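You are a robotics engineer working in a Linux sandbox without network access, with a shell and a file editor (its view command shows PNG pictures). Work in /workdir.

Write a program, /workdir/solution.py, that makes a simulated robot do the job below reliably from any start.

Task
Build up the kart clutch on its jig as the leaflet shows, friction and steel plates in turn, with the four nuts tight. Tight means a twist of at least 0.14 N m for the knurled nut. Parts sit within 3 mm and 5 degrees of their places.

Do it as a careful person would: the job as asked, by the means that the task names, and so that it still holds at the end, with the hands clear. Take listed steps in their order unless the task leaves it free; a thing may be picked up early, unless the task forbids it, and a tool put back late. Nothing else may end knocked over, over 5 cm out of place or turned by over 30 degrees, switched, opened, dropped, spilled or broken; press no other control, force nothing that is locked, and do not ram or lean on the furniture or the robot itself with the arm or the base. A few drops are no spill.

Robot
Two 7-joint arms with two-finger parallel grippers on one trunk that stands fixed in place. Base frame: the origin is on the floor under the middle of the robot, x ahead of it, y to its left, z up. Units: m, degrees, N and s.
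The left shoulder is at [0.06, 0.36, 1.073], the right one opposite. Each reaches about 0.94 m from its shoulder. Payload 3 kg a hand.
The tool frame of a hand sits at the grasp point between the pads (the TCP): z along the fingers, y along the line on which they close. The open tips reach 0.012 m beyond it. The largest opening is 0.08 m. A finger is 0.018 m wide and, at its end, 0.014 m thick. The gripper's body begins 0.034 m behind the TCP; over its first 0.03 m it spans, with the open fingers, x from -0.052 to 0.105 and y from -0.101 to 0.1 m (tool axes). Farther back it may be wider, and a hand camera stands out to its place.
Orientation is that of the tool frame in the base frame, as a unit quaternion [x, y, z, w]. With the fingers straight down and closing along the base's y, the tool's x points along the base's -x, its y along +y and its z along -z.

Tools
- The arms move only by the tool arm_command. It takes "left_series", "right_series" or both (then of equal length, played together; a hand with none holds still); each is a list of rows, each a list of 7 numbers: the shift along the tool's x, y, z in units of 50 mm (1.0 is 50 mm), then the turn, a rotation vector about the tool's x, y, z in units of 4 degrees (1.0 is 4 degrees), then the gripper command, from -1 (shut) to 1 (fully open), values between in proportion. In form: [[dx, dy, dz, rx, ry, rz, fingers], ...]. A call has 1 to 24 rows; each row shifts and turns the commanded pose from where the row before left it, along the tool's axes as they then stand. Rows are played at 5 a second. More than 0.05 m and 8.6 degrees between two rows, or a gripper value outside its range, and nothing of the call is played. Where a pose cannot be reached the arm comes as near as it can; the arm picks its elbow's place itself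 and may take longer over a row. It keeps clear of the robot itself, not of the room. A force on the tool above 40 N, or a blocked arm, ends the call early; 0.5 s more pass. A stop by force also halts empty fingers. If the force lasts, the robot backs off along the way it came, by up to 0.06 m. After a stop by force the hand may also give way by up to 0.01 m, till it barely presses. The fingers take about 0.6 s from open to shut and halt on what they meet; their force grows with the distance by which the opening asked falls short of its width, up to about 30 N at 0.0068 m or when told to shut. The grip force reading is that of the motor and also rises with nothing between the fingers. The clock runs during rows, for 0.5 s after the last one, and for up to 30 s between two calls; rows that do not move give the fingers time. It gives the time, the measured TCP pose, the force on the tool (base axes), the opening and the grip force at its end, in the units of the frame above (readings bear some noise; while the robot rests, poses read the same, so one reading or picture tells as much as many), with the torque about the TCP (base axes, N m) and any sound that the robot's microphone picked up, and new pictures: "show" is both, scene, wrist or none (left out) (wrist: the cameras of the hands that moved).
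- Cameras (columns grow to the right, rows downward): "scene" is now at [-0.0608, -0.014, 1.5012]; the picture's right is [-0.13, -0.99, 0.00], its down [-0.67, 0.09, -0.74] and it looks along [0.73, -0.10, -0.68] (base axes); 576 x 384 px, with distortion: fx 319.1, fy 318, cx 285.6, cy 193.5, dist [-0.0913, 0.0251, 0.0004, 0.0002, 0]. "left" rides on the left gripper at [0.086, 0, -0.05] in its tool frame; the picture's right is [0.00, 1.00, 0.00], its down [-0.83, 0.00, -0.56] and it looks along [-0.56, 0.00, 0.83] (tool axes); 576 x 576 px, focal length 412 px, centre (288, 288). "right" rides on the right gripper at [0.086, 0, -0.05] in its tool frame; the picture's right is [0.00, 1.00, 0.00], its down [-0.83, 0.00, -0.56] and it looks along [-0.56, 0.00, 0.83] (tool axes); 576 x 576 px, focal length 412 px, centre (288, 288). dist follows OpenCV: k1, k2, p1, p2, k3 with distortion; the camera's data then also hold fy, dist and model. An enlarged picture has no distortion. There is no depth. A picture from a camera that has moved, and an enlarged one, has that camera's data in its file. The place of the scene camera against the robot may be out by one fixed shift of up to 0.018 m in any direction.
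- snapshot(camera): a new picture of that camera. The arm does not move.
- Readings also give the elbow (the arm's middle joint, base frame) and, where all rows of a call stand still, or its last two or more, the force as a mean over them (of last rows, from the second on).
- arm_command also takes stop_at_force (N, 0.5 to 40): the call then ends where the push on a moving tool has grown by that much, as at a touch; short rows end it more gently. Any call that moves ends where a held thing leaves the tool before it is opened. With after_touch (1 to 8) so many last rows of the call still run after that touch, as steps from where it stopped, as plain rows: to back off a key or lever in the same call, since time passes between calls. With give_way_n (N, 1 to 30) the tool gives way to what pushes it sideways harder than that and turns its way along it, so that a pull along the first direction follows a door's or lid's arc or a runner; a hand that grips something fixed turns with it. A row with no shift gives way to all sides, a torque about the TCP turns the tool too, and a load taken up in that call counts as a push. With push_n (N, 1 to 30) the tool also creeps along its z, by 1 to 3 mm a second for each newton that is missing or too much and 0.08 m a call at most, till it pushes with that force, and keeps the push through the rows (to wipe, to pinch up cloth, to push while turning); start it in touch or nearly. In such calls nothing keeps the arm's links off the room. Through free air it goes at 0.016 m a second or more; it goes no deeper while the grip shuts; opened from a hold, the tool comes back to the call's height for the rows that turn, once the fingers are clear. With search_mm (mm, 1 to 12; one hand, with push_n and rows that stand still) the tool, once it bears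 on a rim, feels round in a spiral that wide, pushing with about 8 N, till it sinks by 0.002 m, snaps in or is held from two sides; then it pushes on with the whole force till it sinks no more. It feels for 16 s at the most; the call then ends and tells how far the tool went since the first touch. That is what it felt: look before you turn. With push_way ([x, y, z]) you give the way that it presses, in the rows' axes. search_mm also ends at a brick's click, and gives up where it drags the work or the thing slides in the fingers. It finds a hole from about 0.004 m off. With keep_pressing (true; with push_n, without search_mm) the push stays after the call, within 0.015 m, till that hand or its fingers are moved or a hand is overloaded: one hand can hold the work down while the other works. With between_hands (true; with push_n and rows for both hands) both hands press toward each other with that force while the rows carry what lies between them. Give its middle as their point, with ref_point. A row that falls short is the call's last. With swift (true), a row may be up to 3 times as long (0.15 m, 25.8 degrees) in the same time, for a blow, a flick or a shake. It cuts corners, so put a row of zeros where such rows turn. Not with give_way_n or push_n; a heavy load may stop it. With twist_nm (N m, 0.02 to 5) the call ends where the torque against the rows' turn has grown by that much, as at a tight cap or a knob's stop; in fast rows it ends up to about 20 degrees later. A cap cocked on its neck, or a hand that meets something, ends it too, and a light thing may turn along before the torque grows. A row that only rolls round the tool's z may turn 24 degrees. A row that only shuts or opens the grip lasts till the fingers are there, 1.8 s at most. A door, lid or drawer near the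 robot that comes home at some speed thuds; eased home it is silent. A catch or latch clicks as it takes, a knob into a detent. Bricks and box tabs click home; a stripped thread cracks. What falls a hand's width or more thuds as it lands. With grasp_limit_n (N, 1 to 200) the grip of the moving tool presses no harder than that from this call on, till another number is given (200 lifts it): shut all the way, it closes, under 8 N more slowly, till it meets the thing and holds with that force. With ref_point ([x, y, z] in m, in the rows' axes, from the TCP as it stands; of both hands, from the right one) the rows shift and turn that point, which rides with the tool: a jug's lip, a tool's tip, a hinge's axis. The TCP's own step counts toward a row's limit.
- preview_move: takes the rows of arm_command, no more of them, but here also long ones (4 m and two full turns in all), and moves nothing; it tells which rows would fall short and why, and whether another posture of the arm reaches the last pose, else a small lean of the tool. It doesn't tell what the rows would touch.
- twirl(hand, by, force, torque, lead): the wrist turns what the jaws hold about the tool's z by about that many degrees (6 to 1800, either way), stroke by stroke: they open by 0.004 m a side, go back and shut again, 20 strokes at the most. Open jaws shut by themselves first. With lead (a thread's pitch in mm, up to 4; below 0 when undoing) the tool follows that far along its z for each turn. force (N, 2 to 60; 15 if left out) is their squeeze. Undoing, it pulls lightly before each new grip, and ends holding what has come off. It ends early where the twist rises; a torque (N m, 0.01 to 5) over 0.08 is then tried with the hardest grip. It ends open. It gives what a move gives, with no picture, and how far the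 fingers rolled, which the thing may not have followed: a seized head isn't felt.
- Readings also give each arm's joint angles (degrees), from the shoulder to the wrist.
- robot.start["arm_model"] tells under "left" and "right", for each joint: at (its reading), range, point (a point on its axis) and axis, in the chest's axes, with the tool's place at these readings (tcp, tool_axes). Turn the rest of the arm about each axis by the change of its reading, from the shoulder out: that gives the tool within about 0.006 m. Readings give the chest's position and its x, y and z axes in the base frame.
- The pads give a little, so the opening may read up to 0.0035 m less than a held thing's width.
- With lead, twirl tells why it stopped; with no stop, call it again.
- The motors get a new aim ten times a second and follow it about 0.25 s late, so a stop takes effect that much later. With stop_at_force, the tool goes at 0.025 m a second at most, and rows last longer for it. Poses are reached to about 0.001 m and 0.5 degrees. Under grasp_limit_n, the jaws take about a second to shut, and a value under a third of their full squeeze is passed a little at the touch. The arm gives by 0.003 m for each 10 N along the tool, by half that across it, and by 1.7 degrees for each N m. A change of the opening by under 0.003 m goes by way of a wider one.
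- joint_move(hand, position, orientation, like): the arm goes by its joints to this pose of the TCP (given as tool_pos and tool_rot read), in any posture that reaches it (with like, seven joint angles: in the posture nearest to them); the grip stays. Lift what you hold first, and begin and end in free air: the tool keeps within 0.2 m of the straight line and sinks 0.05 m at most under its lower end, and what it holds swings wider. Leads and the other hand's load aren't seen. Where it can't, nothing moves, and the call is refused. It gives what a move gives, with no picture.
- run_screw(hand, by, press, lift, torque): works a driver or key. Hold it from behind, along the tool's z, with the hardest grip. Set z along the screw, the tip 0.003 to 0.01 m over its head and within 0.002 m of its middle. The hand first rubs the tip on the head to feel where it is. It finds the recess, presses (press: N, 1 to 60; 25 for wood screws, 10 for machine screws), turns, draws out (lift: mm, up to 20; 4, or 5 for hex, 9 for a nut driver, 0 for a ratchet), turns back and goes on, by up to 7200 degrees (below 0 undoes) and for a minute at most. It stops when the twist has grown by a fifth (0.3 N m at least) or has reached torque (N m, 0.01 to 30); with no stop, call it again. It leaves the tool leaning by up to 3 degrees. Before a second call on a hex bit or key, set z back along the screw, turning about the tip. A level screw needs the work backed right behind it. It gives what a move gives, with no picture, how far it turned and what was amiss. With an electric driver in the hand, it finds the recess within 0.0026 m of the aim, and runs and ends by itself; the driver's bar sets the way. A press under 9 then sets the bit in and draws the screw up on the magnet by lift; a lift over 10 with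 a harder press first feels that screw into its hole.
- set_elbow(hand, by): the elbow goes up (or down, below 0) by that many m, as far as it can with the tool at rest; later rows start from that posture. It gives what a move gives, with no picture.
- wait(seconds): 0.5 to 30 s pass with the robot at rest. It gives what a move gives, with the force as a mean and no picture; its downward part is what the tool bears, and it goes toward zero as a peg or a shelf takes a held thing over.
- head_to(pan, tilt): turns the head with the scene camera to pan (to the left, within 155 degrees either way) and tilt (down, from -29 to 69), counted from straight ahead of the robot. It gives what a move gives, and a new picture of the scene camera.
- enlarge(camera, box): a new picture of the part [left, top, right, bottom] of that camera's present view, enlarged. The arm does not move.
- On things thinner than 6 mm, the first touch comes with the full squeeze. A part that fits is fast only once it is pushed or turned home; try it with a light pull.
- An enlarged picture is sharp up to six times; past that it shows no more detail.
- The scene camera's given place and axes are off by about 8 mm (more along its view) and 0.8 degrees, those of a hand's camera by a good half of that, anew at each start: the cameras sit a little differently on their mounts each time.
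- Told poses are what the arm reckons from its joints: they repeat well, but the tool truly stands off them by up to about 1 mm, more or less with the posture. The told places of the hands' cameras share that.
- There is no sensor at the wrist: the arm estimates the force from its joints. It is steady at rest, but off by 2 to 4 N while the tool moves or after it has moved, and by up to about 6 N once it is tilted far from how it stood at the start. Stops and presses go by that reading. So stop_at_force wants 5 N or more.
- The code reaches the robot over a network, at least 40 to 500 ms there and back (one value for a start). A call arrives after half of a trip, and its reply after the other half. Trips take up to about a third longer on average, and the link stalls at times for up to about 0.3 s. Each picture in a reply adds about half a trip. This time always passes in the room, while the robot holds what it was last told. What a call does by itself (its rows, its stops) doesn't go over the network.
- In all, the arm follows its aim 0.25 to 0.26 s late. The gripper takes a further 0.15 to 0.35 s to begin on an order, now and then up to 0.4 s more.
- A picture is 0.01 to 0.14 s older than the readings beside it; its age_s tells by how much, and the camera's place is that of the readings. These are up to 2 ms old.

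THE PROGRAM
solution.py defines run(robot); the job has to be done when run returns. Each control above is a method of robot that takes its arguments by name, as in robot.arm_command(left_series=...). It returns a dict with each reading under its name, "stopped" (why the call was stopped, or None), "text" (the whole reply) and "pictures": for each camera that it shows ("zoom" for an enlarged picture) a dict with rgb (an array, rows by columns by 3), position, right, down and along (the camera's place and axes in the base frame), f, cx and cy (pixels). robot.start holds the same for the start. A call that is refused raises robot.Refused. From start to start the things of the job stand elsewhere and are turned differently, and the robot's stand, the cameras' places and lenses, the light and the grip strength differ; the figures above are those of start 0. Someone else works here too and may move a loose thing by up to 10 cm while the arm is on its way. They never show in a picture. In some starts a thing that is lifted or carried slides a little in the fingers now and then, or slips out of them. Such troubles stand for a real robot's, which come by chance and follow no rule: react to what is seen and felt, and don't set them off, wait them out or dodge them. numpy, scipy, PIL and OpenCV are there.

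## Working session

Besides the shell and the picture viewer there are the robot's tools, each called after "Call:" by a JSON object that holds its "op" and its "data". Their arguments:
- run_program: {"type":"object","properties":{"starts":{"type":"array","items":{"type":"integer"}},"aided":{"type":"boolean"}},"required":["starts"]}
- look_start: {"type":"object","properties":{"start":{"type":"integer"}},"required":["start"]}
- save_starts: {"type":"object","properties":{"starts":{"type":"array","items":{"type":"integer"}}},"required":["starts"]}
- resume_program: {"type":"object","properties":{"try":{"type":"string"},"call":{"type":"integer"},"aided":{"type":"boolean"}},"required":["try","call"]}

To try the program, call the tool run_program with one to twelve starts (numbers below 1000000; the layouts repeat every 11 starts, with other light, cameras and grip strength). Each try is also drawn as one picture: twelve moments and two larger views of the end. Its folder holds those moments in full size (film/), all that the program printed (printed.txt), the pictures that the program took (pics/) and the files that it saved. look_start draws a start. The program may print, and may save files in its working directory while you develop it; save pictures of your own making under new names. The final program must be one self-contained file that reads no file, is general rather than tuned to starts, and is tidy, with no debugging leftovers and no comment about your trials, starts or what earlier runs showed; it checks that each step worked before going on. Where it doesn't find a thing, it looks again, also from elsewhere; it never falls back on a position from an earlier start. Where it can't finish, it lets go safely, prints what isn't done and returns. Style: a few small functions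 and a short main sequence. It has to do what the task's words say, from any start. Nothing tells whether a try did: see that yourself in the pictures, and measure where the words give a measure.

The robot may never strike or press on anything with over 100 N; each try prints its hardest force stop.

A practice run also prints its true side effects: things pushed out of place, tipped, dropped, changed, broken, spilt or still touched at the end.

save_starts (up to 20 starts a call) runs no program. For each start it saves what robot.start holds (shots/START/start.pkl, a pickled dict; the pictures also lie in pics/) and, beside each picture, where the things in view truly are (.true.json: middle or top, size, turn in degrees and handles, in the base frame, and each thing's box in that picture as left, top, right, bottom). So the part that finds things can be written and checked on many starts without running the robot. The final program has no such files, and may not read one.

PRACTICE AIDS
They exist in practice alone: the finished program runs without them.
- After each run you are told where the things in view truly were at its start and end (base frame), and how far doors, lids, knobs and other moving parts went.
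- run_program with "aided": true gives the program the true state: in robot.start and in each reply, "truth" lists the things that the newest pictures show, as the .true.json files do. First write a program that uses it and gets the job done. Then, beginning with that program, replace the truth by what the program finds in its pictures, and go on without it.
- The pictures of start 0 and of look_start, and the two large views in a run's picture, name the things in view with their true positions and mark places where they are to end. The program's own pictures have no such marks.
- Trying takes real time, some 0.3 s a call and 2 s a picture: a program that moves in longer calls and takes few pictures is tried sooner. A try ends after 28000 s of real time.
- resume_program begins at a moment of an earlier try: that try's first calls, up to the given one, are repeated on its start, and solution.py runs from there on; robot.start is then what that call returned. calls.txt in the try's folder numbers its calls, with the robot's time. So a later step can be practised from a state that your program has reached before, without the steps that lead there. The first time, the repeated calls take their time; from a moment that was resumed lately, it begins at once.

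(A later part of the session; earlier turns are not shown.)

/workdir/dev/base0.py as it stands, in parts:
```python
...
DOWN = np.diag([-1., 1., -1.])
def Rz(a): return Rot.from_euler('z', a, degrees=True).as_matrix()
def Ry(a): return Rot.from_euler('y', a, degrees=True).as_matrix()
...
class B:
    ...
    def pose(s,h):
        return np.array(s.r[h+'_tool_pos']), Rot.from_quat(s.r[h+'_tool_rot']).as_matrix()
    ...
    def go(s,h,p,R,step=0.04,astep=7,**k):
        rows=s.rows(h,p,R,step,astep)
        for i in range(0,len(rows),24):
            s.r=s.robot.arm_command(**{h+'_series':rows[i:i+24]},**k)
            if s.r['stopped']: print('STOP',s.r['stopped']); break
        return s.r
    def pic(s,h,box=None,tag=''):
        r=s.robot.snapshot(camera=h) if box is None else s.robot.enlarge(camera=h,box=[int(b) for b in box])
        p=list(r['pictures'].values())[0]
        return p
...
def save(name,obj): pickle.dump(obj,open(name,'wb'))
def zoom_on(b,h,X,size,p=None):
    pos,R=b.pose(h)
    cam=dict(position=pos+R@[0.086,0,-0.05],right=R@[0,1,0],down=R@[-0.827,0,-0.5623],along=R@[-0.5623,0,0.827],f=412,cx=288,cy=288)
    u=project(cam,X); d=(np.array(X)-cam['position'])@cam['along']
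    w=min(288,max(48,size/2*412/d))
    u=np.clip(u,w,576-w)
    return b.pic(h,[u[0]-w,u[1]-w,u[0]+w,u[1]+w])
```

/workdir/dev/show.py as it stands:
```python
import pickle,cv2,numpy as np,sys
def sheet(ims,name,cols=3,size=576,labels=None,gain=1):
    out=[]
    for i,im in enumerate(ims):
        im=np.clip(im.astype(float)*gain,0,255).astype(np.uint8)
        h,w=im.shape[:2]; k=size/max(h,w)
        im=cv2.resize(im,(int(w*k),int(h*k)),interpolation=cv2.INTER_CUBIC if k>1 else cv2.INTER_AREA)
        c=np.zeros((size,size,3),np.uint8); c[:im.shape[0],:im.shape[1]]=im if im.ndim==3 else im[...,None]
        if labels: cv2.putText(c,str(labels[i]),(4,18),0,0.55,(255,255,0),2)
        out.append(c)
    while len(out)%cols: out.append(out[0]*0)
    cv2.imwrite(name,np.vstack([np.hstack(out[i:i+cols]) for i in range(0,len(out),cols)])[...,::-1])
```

View /workdir/tmp/s0.png

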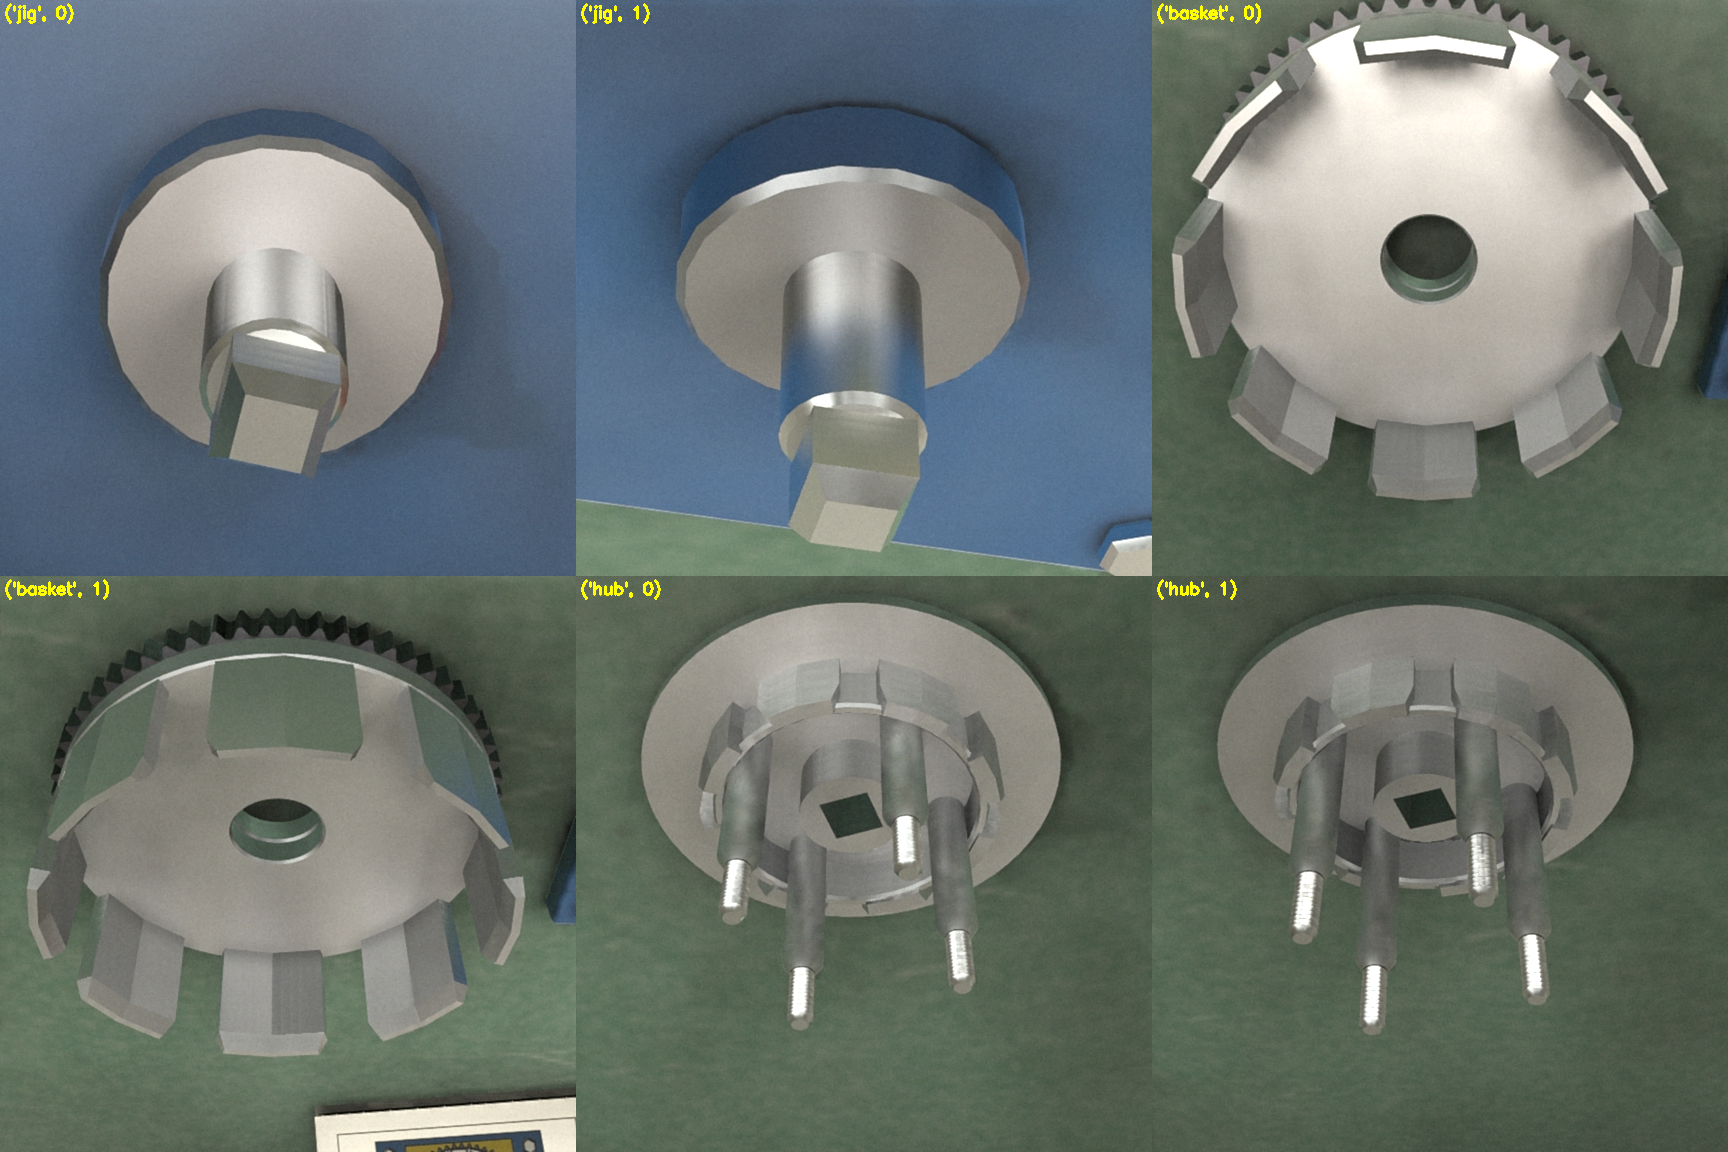

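View /workdir/tmp/s1.png

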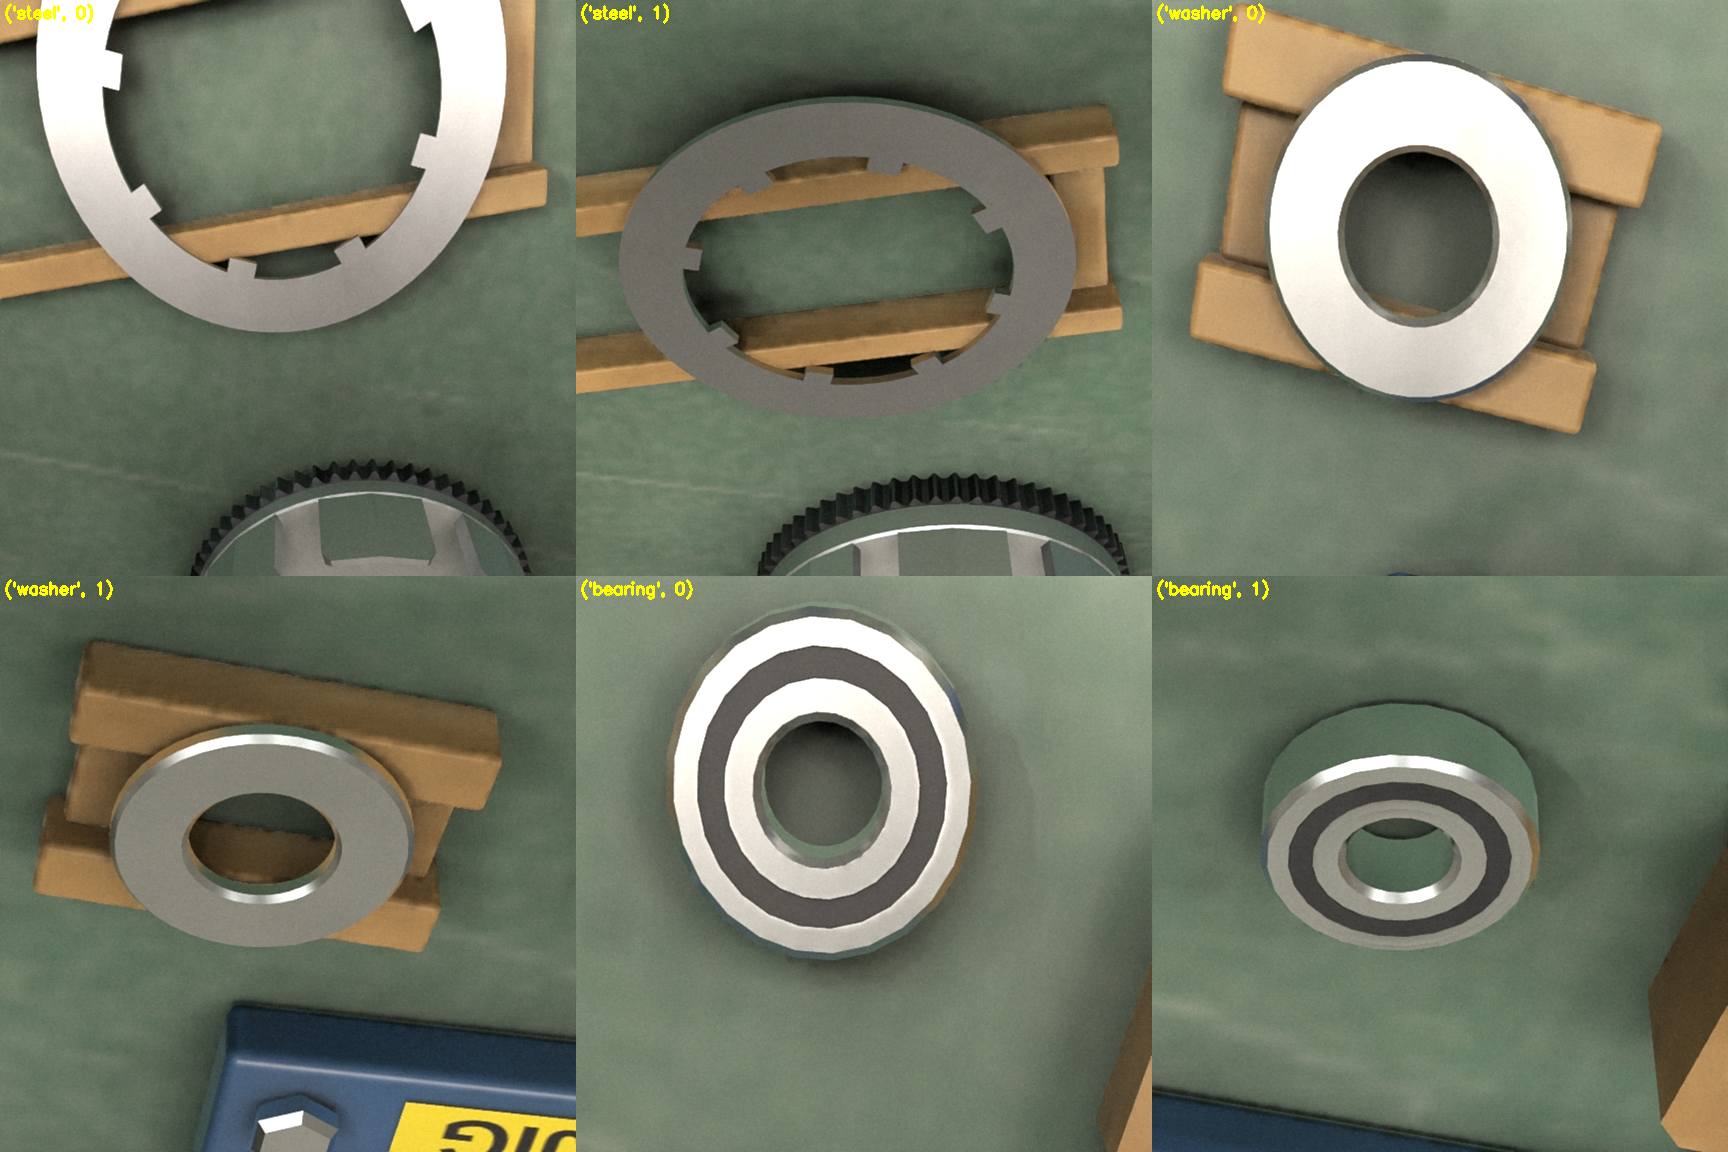

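View /workdir/tmp/s2.png

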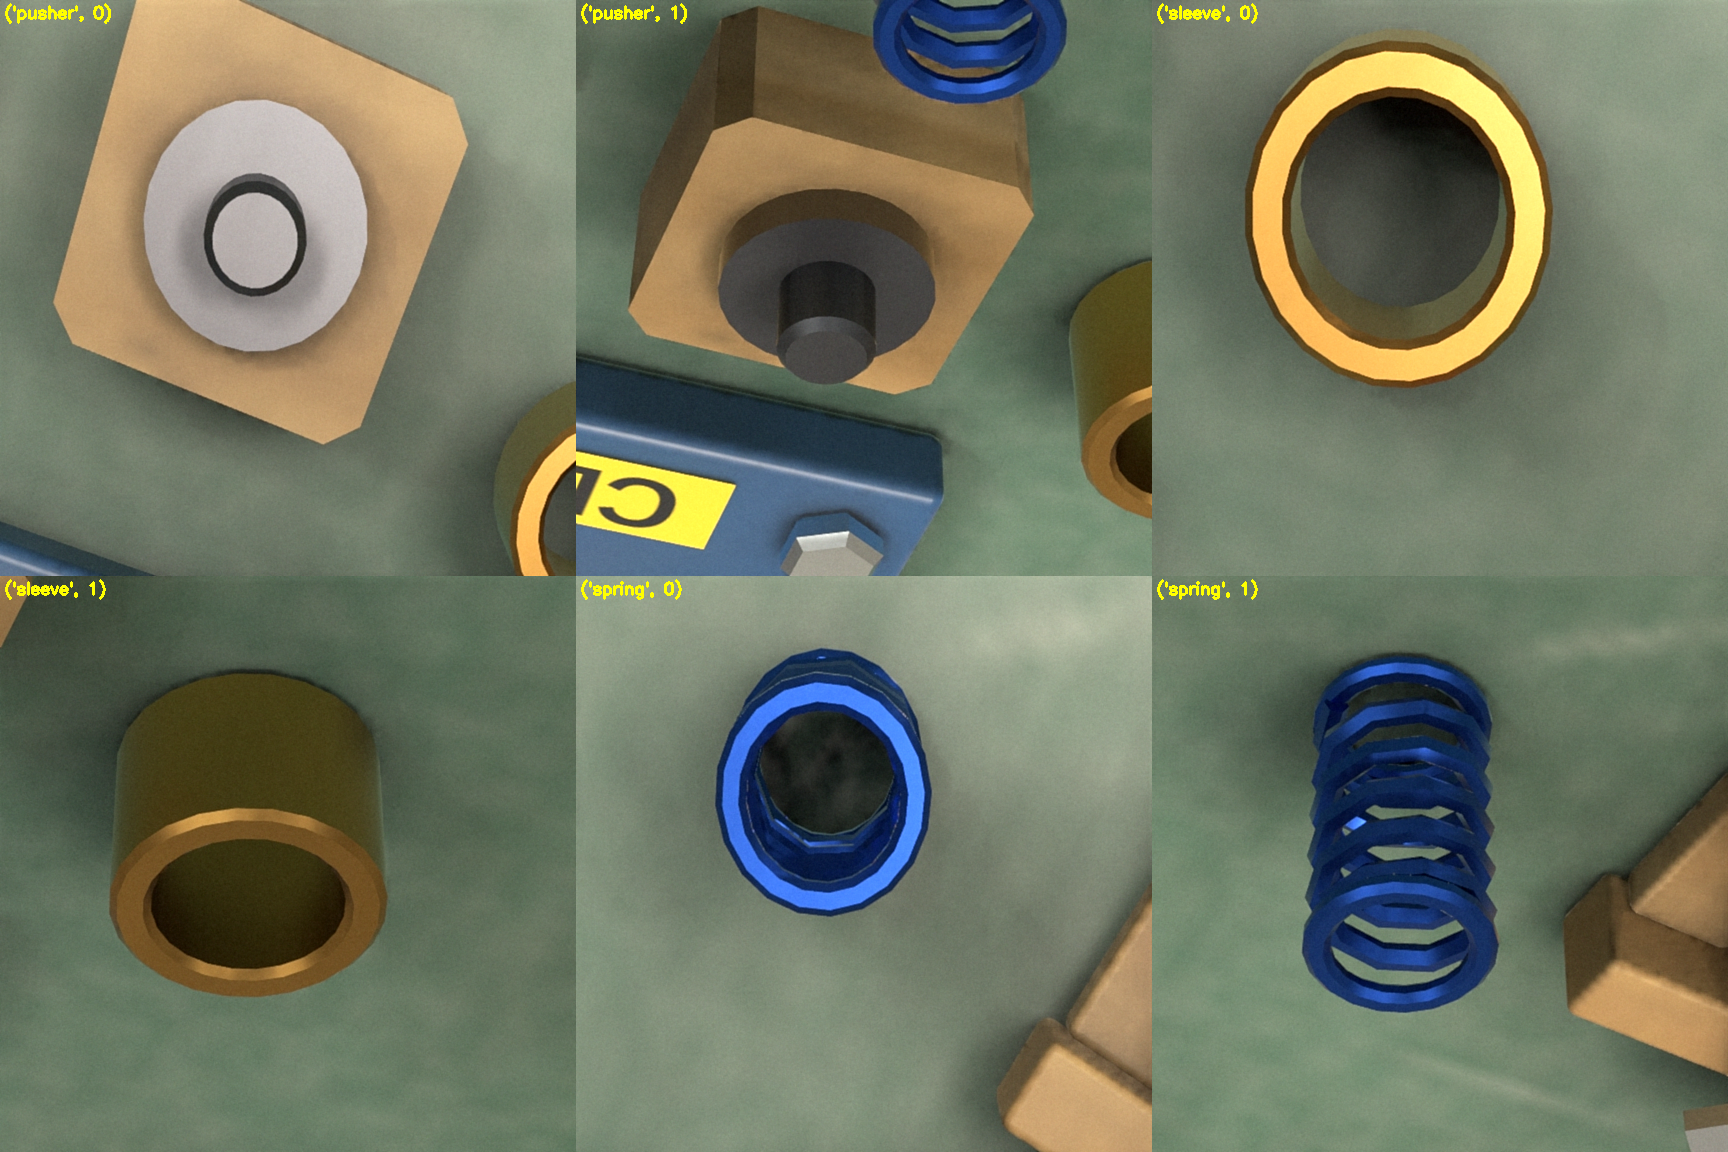

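View /workdir/tmp/s3.png

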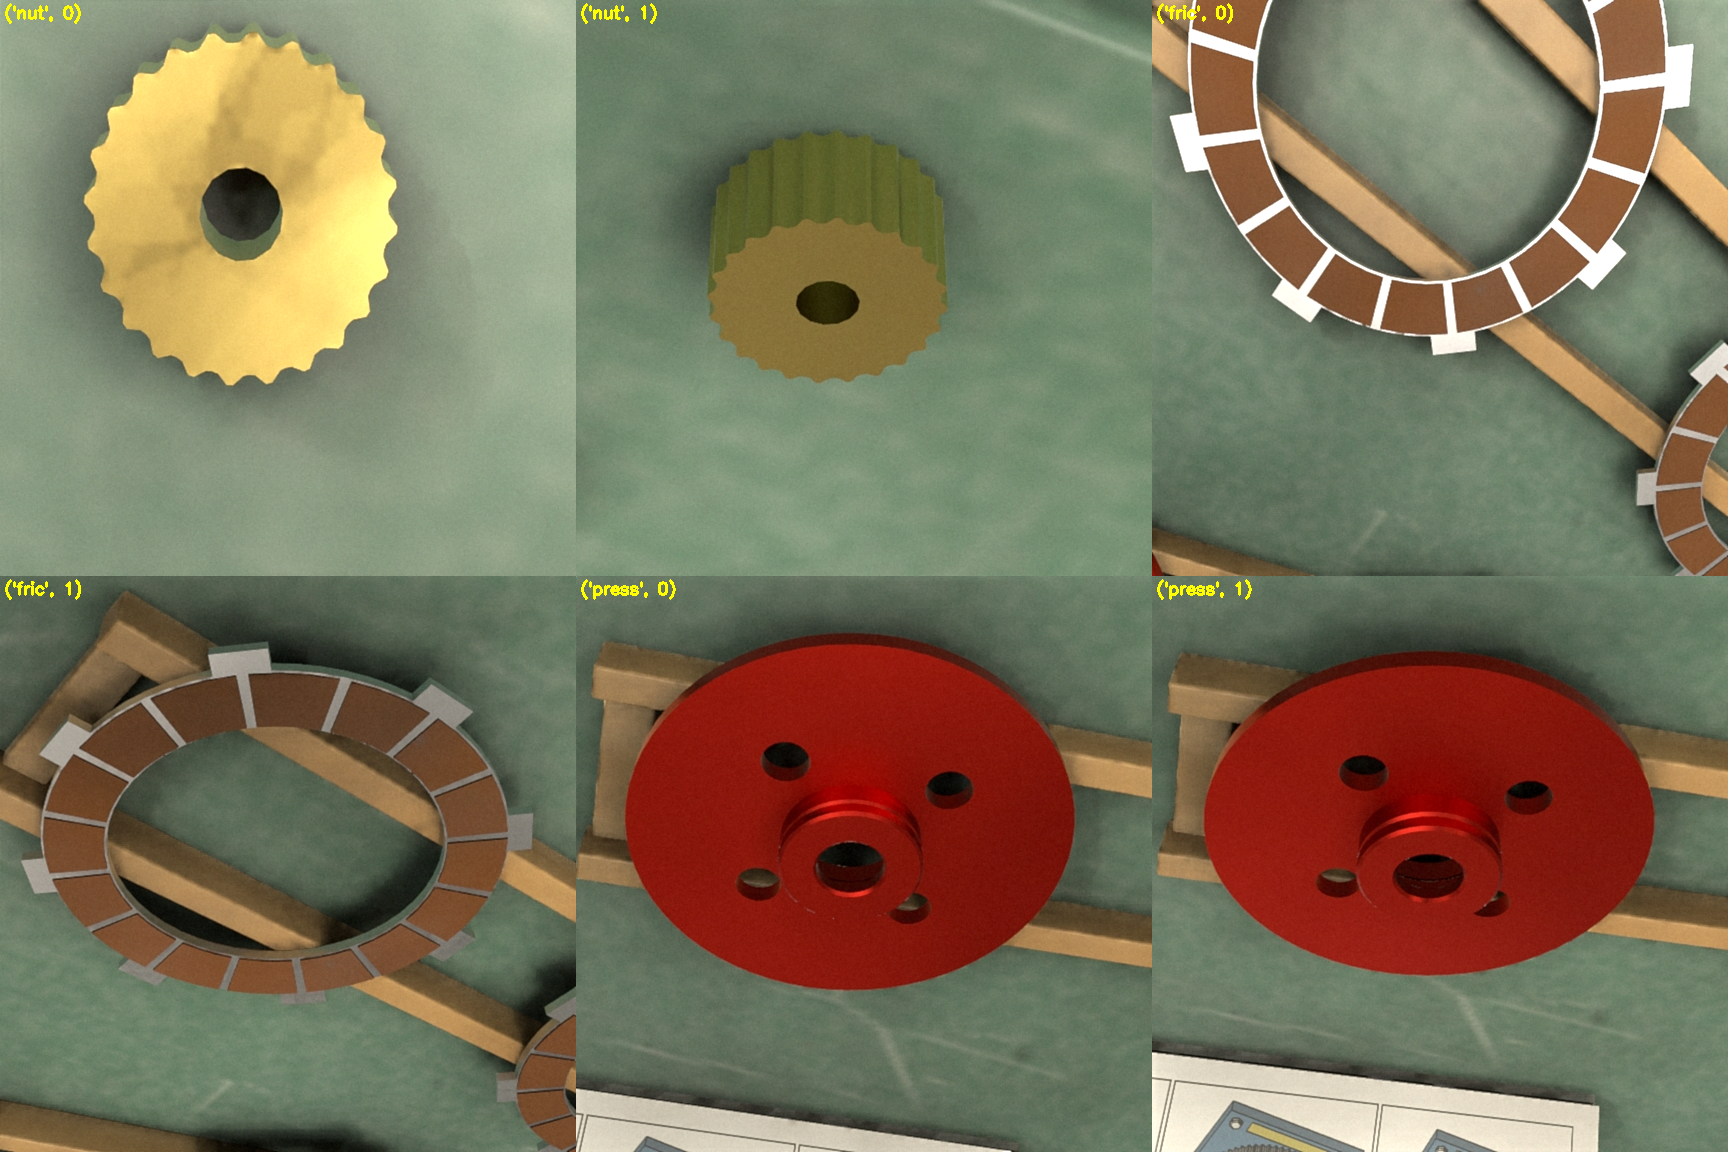

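View /workdir/tmp/s4.png

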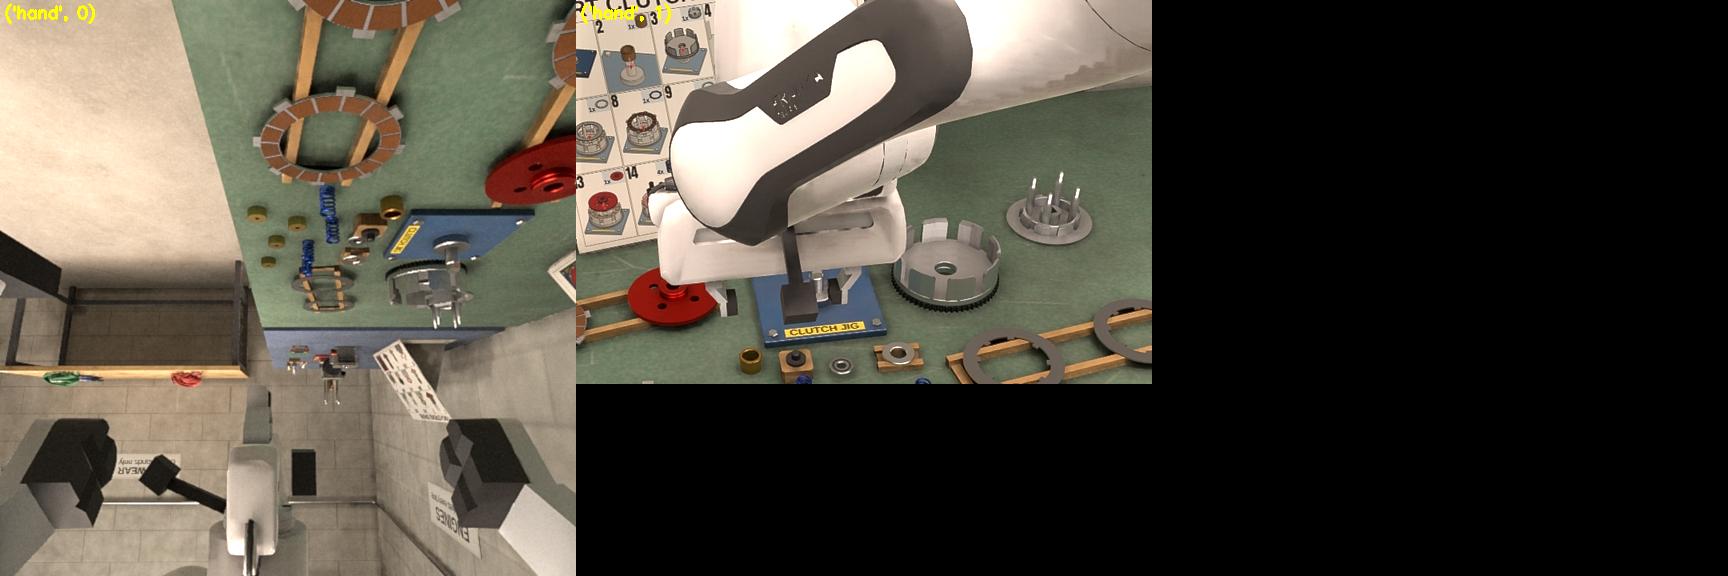

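```bash
cd /workdir; cat dev/base0.py > solution.py; cat >> solution.py <<'E'
def run(robot):
    b=B(robot); out={}
    out['own',0]=b.pic('right',[0,400,150,550])
    out['own',1]=b.pic('right',[426,400,576,550])
    b.go('right',[0.6,-0.08,1.0],DOWN)
    b.go('left',[0.6,0.15,0.95],Rz(-90)@Ry(-56)@DOWN)
    out['side',0]=zoom_on(b,'left',[0.6,-0.08,1.02],0.22)
    b.go('right',[0.6,-0.08,1.0],Rz(90)@DOWN)
    out['side',1]=zoom_on(b,'left',[0.6,-0.08,1.02],0.14)
    b.go('right',[0.6,-0.08,1.0],Rz(45)@DOWN)
    out['side',2]=zoom_on(b,'left',[0.6,-0.08,1.01],0.10)
    b.go('left',[0.6,0.15,0.85],Rz(-90)@Ry(-80)@DOWN)
    out['side',3]=zoom_on(b,'left',[0.6,-0.08,1.01],0.10)
    b.go('right',[0.6,-0.08,1.0],DOWN)
    b.g['right']=-1
    b.go('right',[0.6,-0.08,1.0],DOWN); b.go('right',[0.6,-0.08,1.0],DOWN)
    print(b.r['text'])
    out['side',4]=zoom_on(b,'left',[0.6,-0.08,1.01],0.10)
    out['own',2]=b.pic('right',[188,376,388,576])
    b.g['right']=-0.4
    b.go('right',[0.6,-0.08,1.0],DOWN); b.go('right',[0.6,-0.08,1.0],DOWN)
    out['own',3]=b.pic('right',[188,376,388,576])
    save('look.pkl',out)
E
```

```text
(no output)
```

Call:
{"op": "run_program", "data": {"starts": [0]}}

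```text
start 0: the program ran to its end; ended at 21 s after 19 calls; force stops 0; side effects: none; picture: runs/006_start0/film.png
truly, at the start (base frame, m): bronze sleeve middle [0.738, -0.082, 0.749], turned -93.0 degrees; clutch basket middle [0.856, -0.331, 0.763], turned -112.0 degrees; thrust washer middle [0.723, -0.243, 0.75], turned -93.0 degrees; clutch hub middle [0.95, -0.494, 0.77], turned -79.0 degrees; friction plate middle [0.659, 0.035, 0.754], turned -95.0 degrees; steel plate middle [0.688, -0.361, 0.753], turned -80.0 degrees; friction plate middle [0.672, 0.195, 0.754], turned -95.0 degrees; steel plate middle [0.715, -0.519, 0.753], turned -80.0 degrees; friction plate middle [0.83, 0.15, 0.754], turned -79.0 degrees; pusher middle [0.724, -0.129, 0.758], turned -91.0 degrees; release bearing middle [0.717, -0.178, 0.744], turned -101.0 degrees; pressure plate middle [0.862, -0.007, 0.76], turned -79.0 degrees; clutch spring middle [0.667, -0.059, 0.754], turned -96.0 degrees; clutch spring middle [0.68, -0.131, 0.754], turned -96.0 degrees; clutch spring middle [0.655, -0.199, 0.754], turned -80.0 degrees; clutch spring middle [0.656, -0.252, 0.754], turned -100.0 degrees
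truly, at the end (base frame, m): bronze sleeve middle [0.738, -0.082, 0.749], turned -93.0 degrees; clutch basket middle [0.856, -0.331, 0.763], turned -112.0 degrees; thrust washer middle [0.723, -0.243, 0.75], turned -93.0 degrees; clutch hub middle [0.95, -0.494, 0.77], turned -79.0 degrees; friction plate middle [0.659, 0.035, 0.754], turned -95.0 degrees; steel plate middle [0.688, -0.361, 0.753], turned -80.0 degrees; friction plate middle [0.672, 0.195, 0.754], turned -95.0 degrees; steel plate middle [0.715, -0.519, 0.753], turned -80.0 degrees; friction plate middle [0.83, 0.15, 0.754], turned -79.0 degrees; pusher middle [0.724, -0.129, 0.758], turned -91.0 degrees; release bearing middle [0.717, -0.178, 0.744], turned -101.0 degrees; pressure plate middle [0.862, -0.007, 0.76], turned -79.0 degrees; clutch spring middle [0.667, -0.059, 0.754], turned -96.0 degrees; clutch spring middle [0.68, -0.131, 0.754], turned -96.0 degrees; clutch spring middle [0.655, -0.199, 0.754], turned -80.0 degrees; clutch spring middle [0.656, -0.252, 0.754], turned -100.0 degrees
clock: 18.9
left_tool_pos: [0.5997, 0.1505, 0.8499]
left_tool_rot: [0.541, 0.541, -0.457, 0.453]
left_wrist_force: [-4.3, -0.5, 4.0]
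left_ft_torque: [0.61, 0.05, 0.44]
left_grip_width: 0.08
left_gripper_force: 0.0
left_joint angles: [-14.0, 39.3, 17.5, 116.4, 80.2, 71.4, -152.5]
left_elbow: [0.319, 0.3991, 1.268]
right_tool_pos: [0.6003, -0.0803, 0.9999]
right_tool_rot: [-0.001, 1.0, 0.001, 0.002]
right_wrist_force: [0.3, -0.2, -0.3]
right_ft_torque: [0.03, -0.07, 0.02]
right_grip_width: 0.0
right_gripper_force: 23.7
right_joint angles: [16.4, 14.5, 11.7, 110.7, -3.6, 54.9, 29.7]
right_elbow: [0.206, -0.3002, 1.3591]
right joints allow a turn about the tool's z of: [90.0, -270.0]
chest position: [-0.0001, -0.0, 1.0728]
chest axes: [[1.0, 0.0, -0.0001], [0.0, 1.0, 0.0], [0.0001, 0.0, 1.0]]
head pan, tilt: [-7.7, 42.6]
```

```bash
cd /workdir; python3 - <<'E'
import sys; sys.path.insert(0,'/workdir/dev')
from show import *
o=pickle.load(open('/workdir/runs/006_start0/look.pkl','rb'))
K=list(o)
sheet([o[k]['rgb'] for k in K],f'/workdir/tmp/s0.png',labels=K,gain=1.8,size=500)
E
```

```text
(no output)
```

View /workdir/tmp/s0.png

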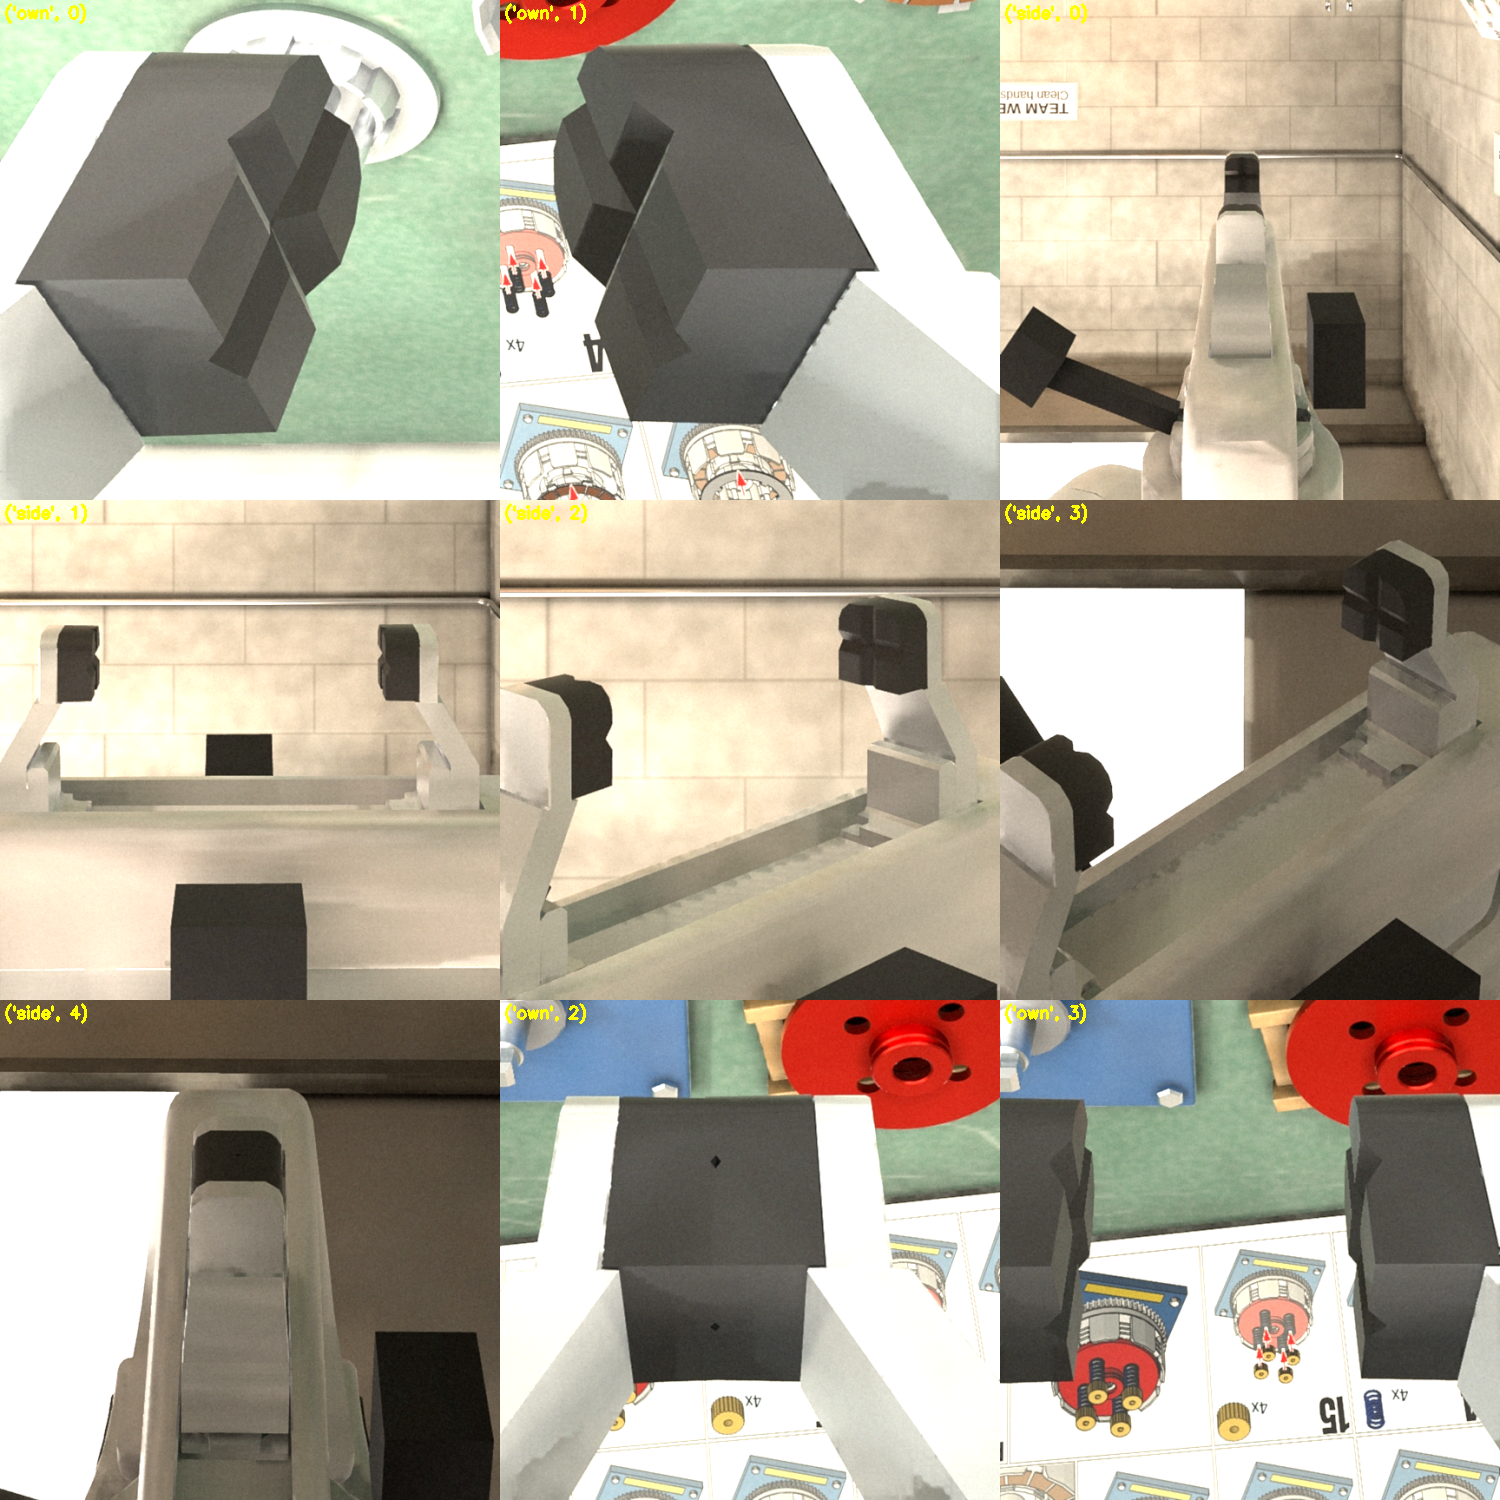

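```bash
cd /workdir; cat > tmp/j.py <<'E'
import pickle, cv2, numpy as np, json
def ray(p,uv):
    K=np.array([[p['f'],0,p['cx']],[0,p.get('fy',p['f']),p['cy']],[0,0,1]])
    n=cv2.undistortPoints(np.array(uv,float).reshape(-1,1,2),K,np.array(p.get('dist',np.zeros(5)),float)).reshape(-1,2)
    return n[:,:1]*p['right']+n[:,1:]*p['down']+p['along']
def plane(p,uv,z):
    d=ray(p,uv); return p['position']+d*((z-p['position'][2])/d[:,2:])
for s in range(11):
    d=pickle.load(open(f'shots/{s}/start.pkl','rb'))
    t=json.load(open(f'shots/{s}/pics/000_scene.true.json'))['things']
    p=d['pictures']['scene']
    off=np.mean([np.array(x['centre'])-plane(p,[[(x['box'][0]+x['box'][2])/2,(x['box'][1]+x['box'][3])/2]],x['centre'][2])[0] for x in t if 'box' in x and x['size'][0]<0.04],0)
    im=p['rgb'].astype(float)
    m=((im[...,2]>im[...,0]*1.3)&(im[...,2]>im[...,1]*1.1)).astype(np.uint8)
    m[:,400:]=0
    m=cv2.morphologyEx(m,cv2.MORPH_OPEN,np.ones((3,3)))
    n,l,st,c=cv2.connectedComponentsWithStats(m); i=1+np.argmax(st[1:,4])
    P=plane(p,np.argwhere(l==i)[:,::-1],0.75)[:,:2]+off[:2]
    r=cv2.minAreaRect(P.astype(np.float32))
    c=np.array(r[0]); R=lambda c:np.hypot(c[0]-.06,c[1]+.36); L=lambda c:np.hypot(c[0]-.06,c[1]-.36)
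    print(s,off.round(3),c.round(3),np.round(r[1],3),round(r[2]),'rad',R(c).round(3),[(x['name'][:9],round(R(x['centre']),3),round(L(x['centre']),3)) for x in t if x['name'] in('clutch hub','clutch basket','pressure plate','bronze sleeve')])
E
python3 tmp/j.py
```

```text
0 [-0.022  0.008  0.   ] [ 0.849 -0.167] [0.117 0.141] 1 rad 0.813 [('bronze sl', np.float64(0.733), np.float64(0.809)), ('clutch ba', np.float64(0.797), np.float64(1.054)), ('clutch hu', np.float64(0.9), np.float64(1.233)), ('pressure ', np.float64(0.876), np.float64(0.882))]
1 [-0.015 -0.001 -0.   ] [0.408 0.302] [0.303 0.026] 34 rad 0.748 [('bronze sl', np.float64(0.748), np.float64(0.827)), ('clutch ba', np.float64(0.81), np.float64(1.077)), ('clutch hu', np.float64(0.834), np.float64(1.237)), ('pressure ', np.float64(0.881), np.float64(0.858))]
2 [-0.015  0.008  0.   ] [ 0.849 -0.169] [0.138 0.114] 90 rad 0.812 [('bronze sl', np.float64(0.731), np.float64(0.797)), ('clutch ba', np.float64(0.793), np.float64(1.059)), ('clutch hu', np.float64(0.871), np.float64(1.236)), ('pressure ', np.float64(0.884), np.float64(0.869))]
3 [-0.026 -0.007  0.   ] [ 0.852 -0.169] [0.143 0.117] 90 rad 0.815 [('bronze sl', np.float64(0.85), np.float64(0.914)), ('clutch ba', np.float64(0.797), np.float64(1.051)), ('clutch hu', np.float64(0.83), np.float64(1.234)), ('pressure ', np.float64(0.898), np.float64(0.832))]
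4 [0.005 0.036 0.   ] [0.418 0.31 ] [0.297 0.028] 33 rad 0.76 [('bronze sl', np.float64(0.726), np.float64(0.795)), ('clutch ba', np.float64(0.788), np.float64(1.038)), ('clutch hu', np.float64(0.787), np.float64(1.167)), ('pressure ', np.float64(0.914), np.float64(0.877))]
5 [-0.     0.015 -0.   ] [ 0.847 -0.17 ] [0.115 0.14 ] 0 rad 0.81 [('bronze sl', np.float64(0.719), np.float64(0.766)), ('clutch ba', np.float64(0.796), np.float64(1.073)), ('clutch hu', np.float64(0.781), np.float64(1.184)), ('pressure ', np.float64(0.87), np.float64(0.889))]
6 [-0.024 -0.001 -0.   ] [ 0.837 -0.159] [0.158 0.143] 90 rad 0.802 [('bronze sl', np.float64(0.758), np.float64(0.798)), ('clutch ba', np.float64(0.804), np.float64(1.077)), ('clutch hu', np.float64(0.799), np.float64(1.187)), ('pressure ', np.float64(0.868), np.float64(0.854))]
7 [-0.001  0.003  0.   ] [ 0.845 -0.168] [0.141 0.121] 89 rad 0.808 [('bronze sl', np.float64(0.742), np.float64(0.815)), ('clutch ba', np.float64(0.829), np.float64(1.1)), ('clutch hu', np.float64(0.835), np.float64(1.206)), ('pressure ', np.float64(0.856), np.float64(0.87))]
8 [-0.007 -0.005  0.   ] [ 0.845 -0.169] [0.138 0.11 ] 89 rad 0.808 [('bronze sl', np.float64(0.716), np.float64(0.799)), ('clutch ba', np.float64(0.775), np.float64(1.042)), ('clutch hu', np.float64(0.786), np.float64(1.161)), ('pressure ', np.float64(0.846), np.float64(0.84))]
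9 [-0.001 -0.003  0.   ] [ 0.846 -0.168] [0.119 0.139] 1 rad 0.809 [('bronze sl', np.float64(0.746), np.float64(0.827)), ('clutch ba', np.float64(0.752), np.float64(1.064)), ('clutch hu', np.float64(0.779), np.float64(1.173)), ('pressure ', np.float64(0.882), np.float64(0.874))]
10 [-0.026 -0.001 -0.   ] [ 0.852 -0.168] [0.142 0.118] 89 rad 0.815 [('bronze sl', np.float64(0.744), np.float64(0.828)), ('clutch ba', np.float64(0.796), np.float64(1.09)), ('clutch hu', np.float64(0.845), np.float64(1.233)), ('pressure ', np.float64(0.841), np.float64(0.843))]
```

```bash
cd /workdir; cat dev/base0.py > solution.py; cat >> solution.py <<'E'
CAM=np.array([0.086,0,-0.05])
def aim(X,yaw,lean,dist,off=0):
    R=Rz(yaw)@Ry(-lean)@DOWN
    a=R@Ry(off)@np.array([-0.5623,0,0.827])
    return np.array(X)-a*dist-R@CAM,R
def run(robot):
    b=B(robot); out=[]
    b.go('left',[0.5,0.5,1.1],DOWN)
    J=[0.80,-0.17,0.75]
    for yaw,lean,dist,off in [(0,0,0.2,0),(0,0,0.3,0),(0,0,0.22,15),(0,-15,0.22,0),(0,15,0.25,0),(45,0,0.22,0),(80,0,0.22,0),(-45,0,0.22,0),(-90,0,0.22,0),(-90,-15,0.25,5),(-135,-10,0.25,0),(-170,-20,0.25,-10),(-90,0,0.3,-10),(-20,0,0.35,-10)]:
        p,R=aim(J,yaw,lean,dist,off)
        b.go('right',p,R); b.go('right',p,R); robot.wait(seconds=0.5)
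        pic=zoom_on(b,'right',J,0.2)
        r=robot.wait(seconds=0.5)
        print(yaw,lean,p,b.pose('right')[0]-p,np.degrees(Rot.from_matrix(R.T@b.pose('right')[1]).as_rotvec()),r['right_joint angles'],r['right_tool_rot'])
        out.append((pic,{k:v for k,v in r.items() if k!='pictures'}))
    save('cal.pkl',out)
E
```

```text
(no output)
```

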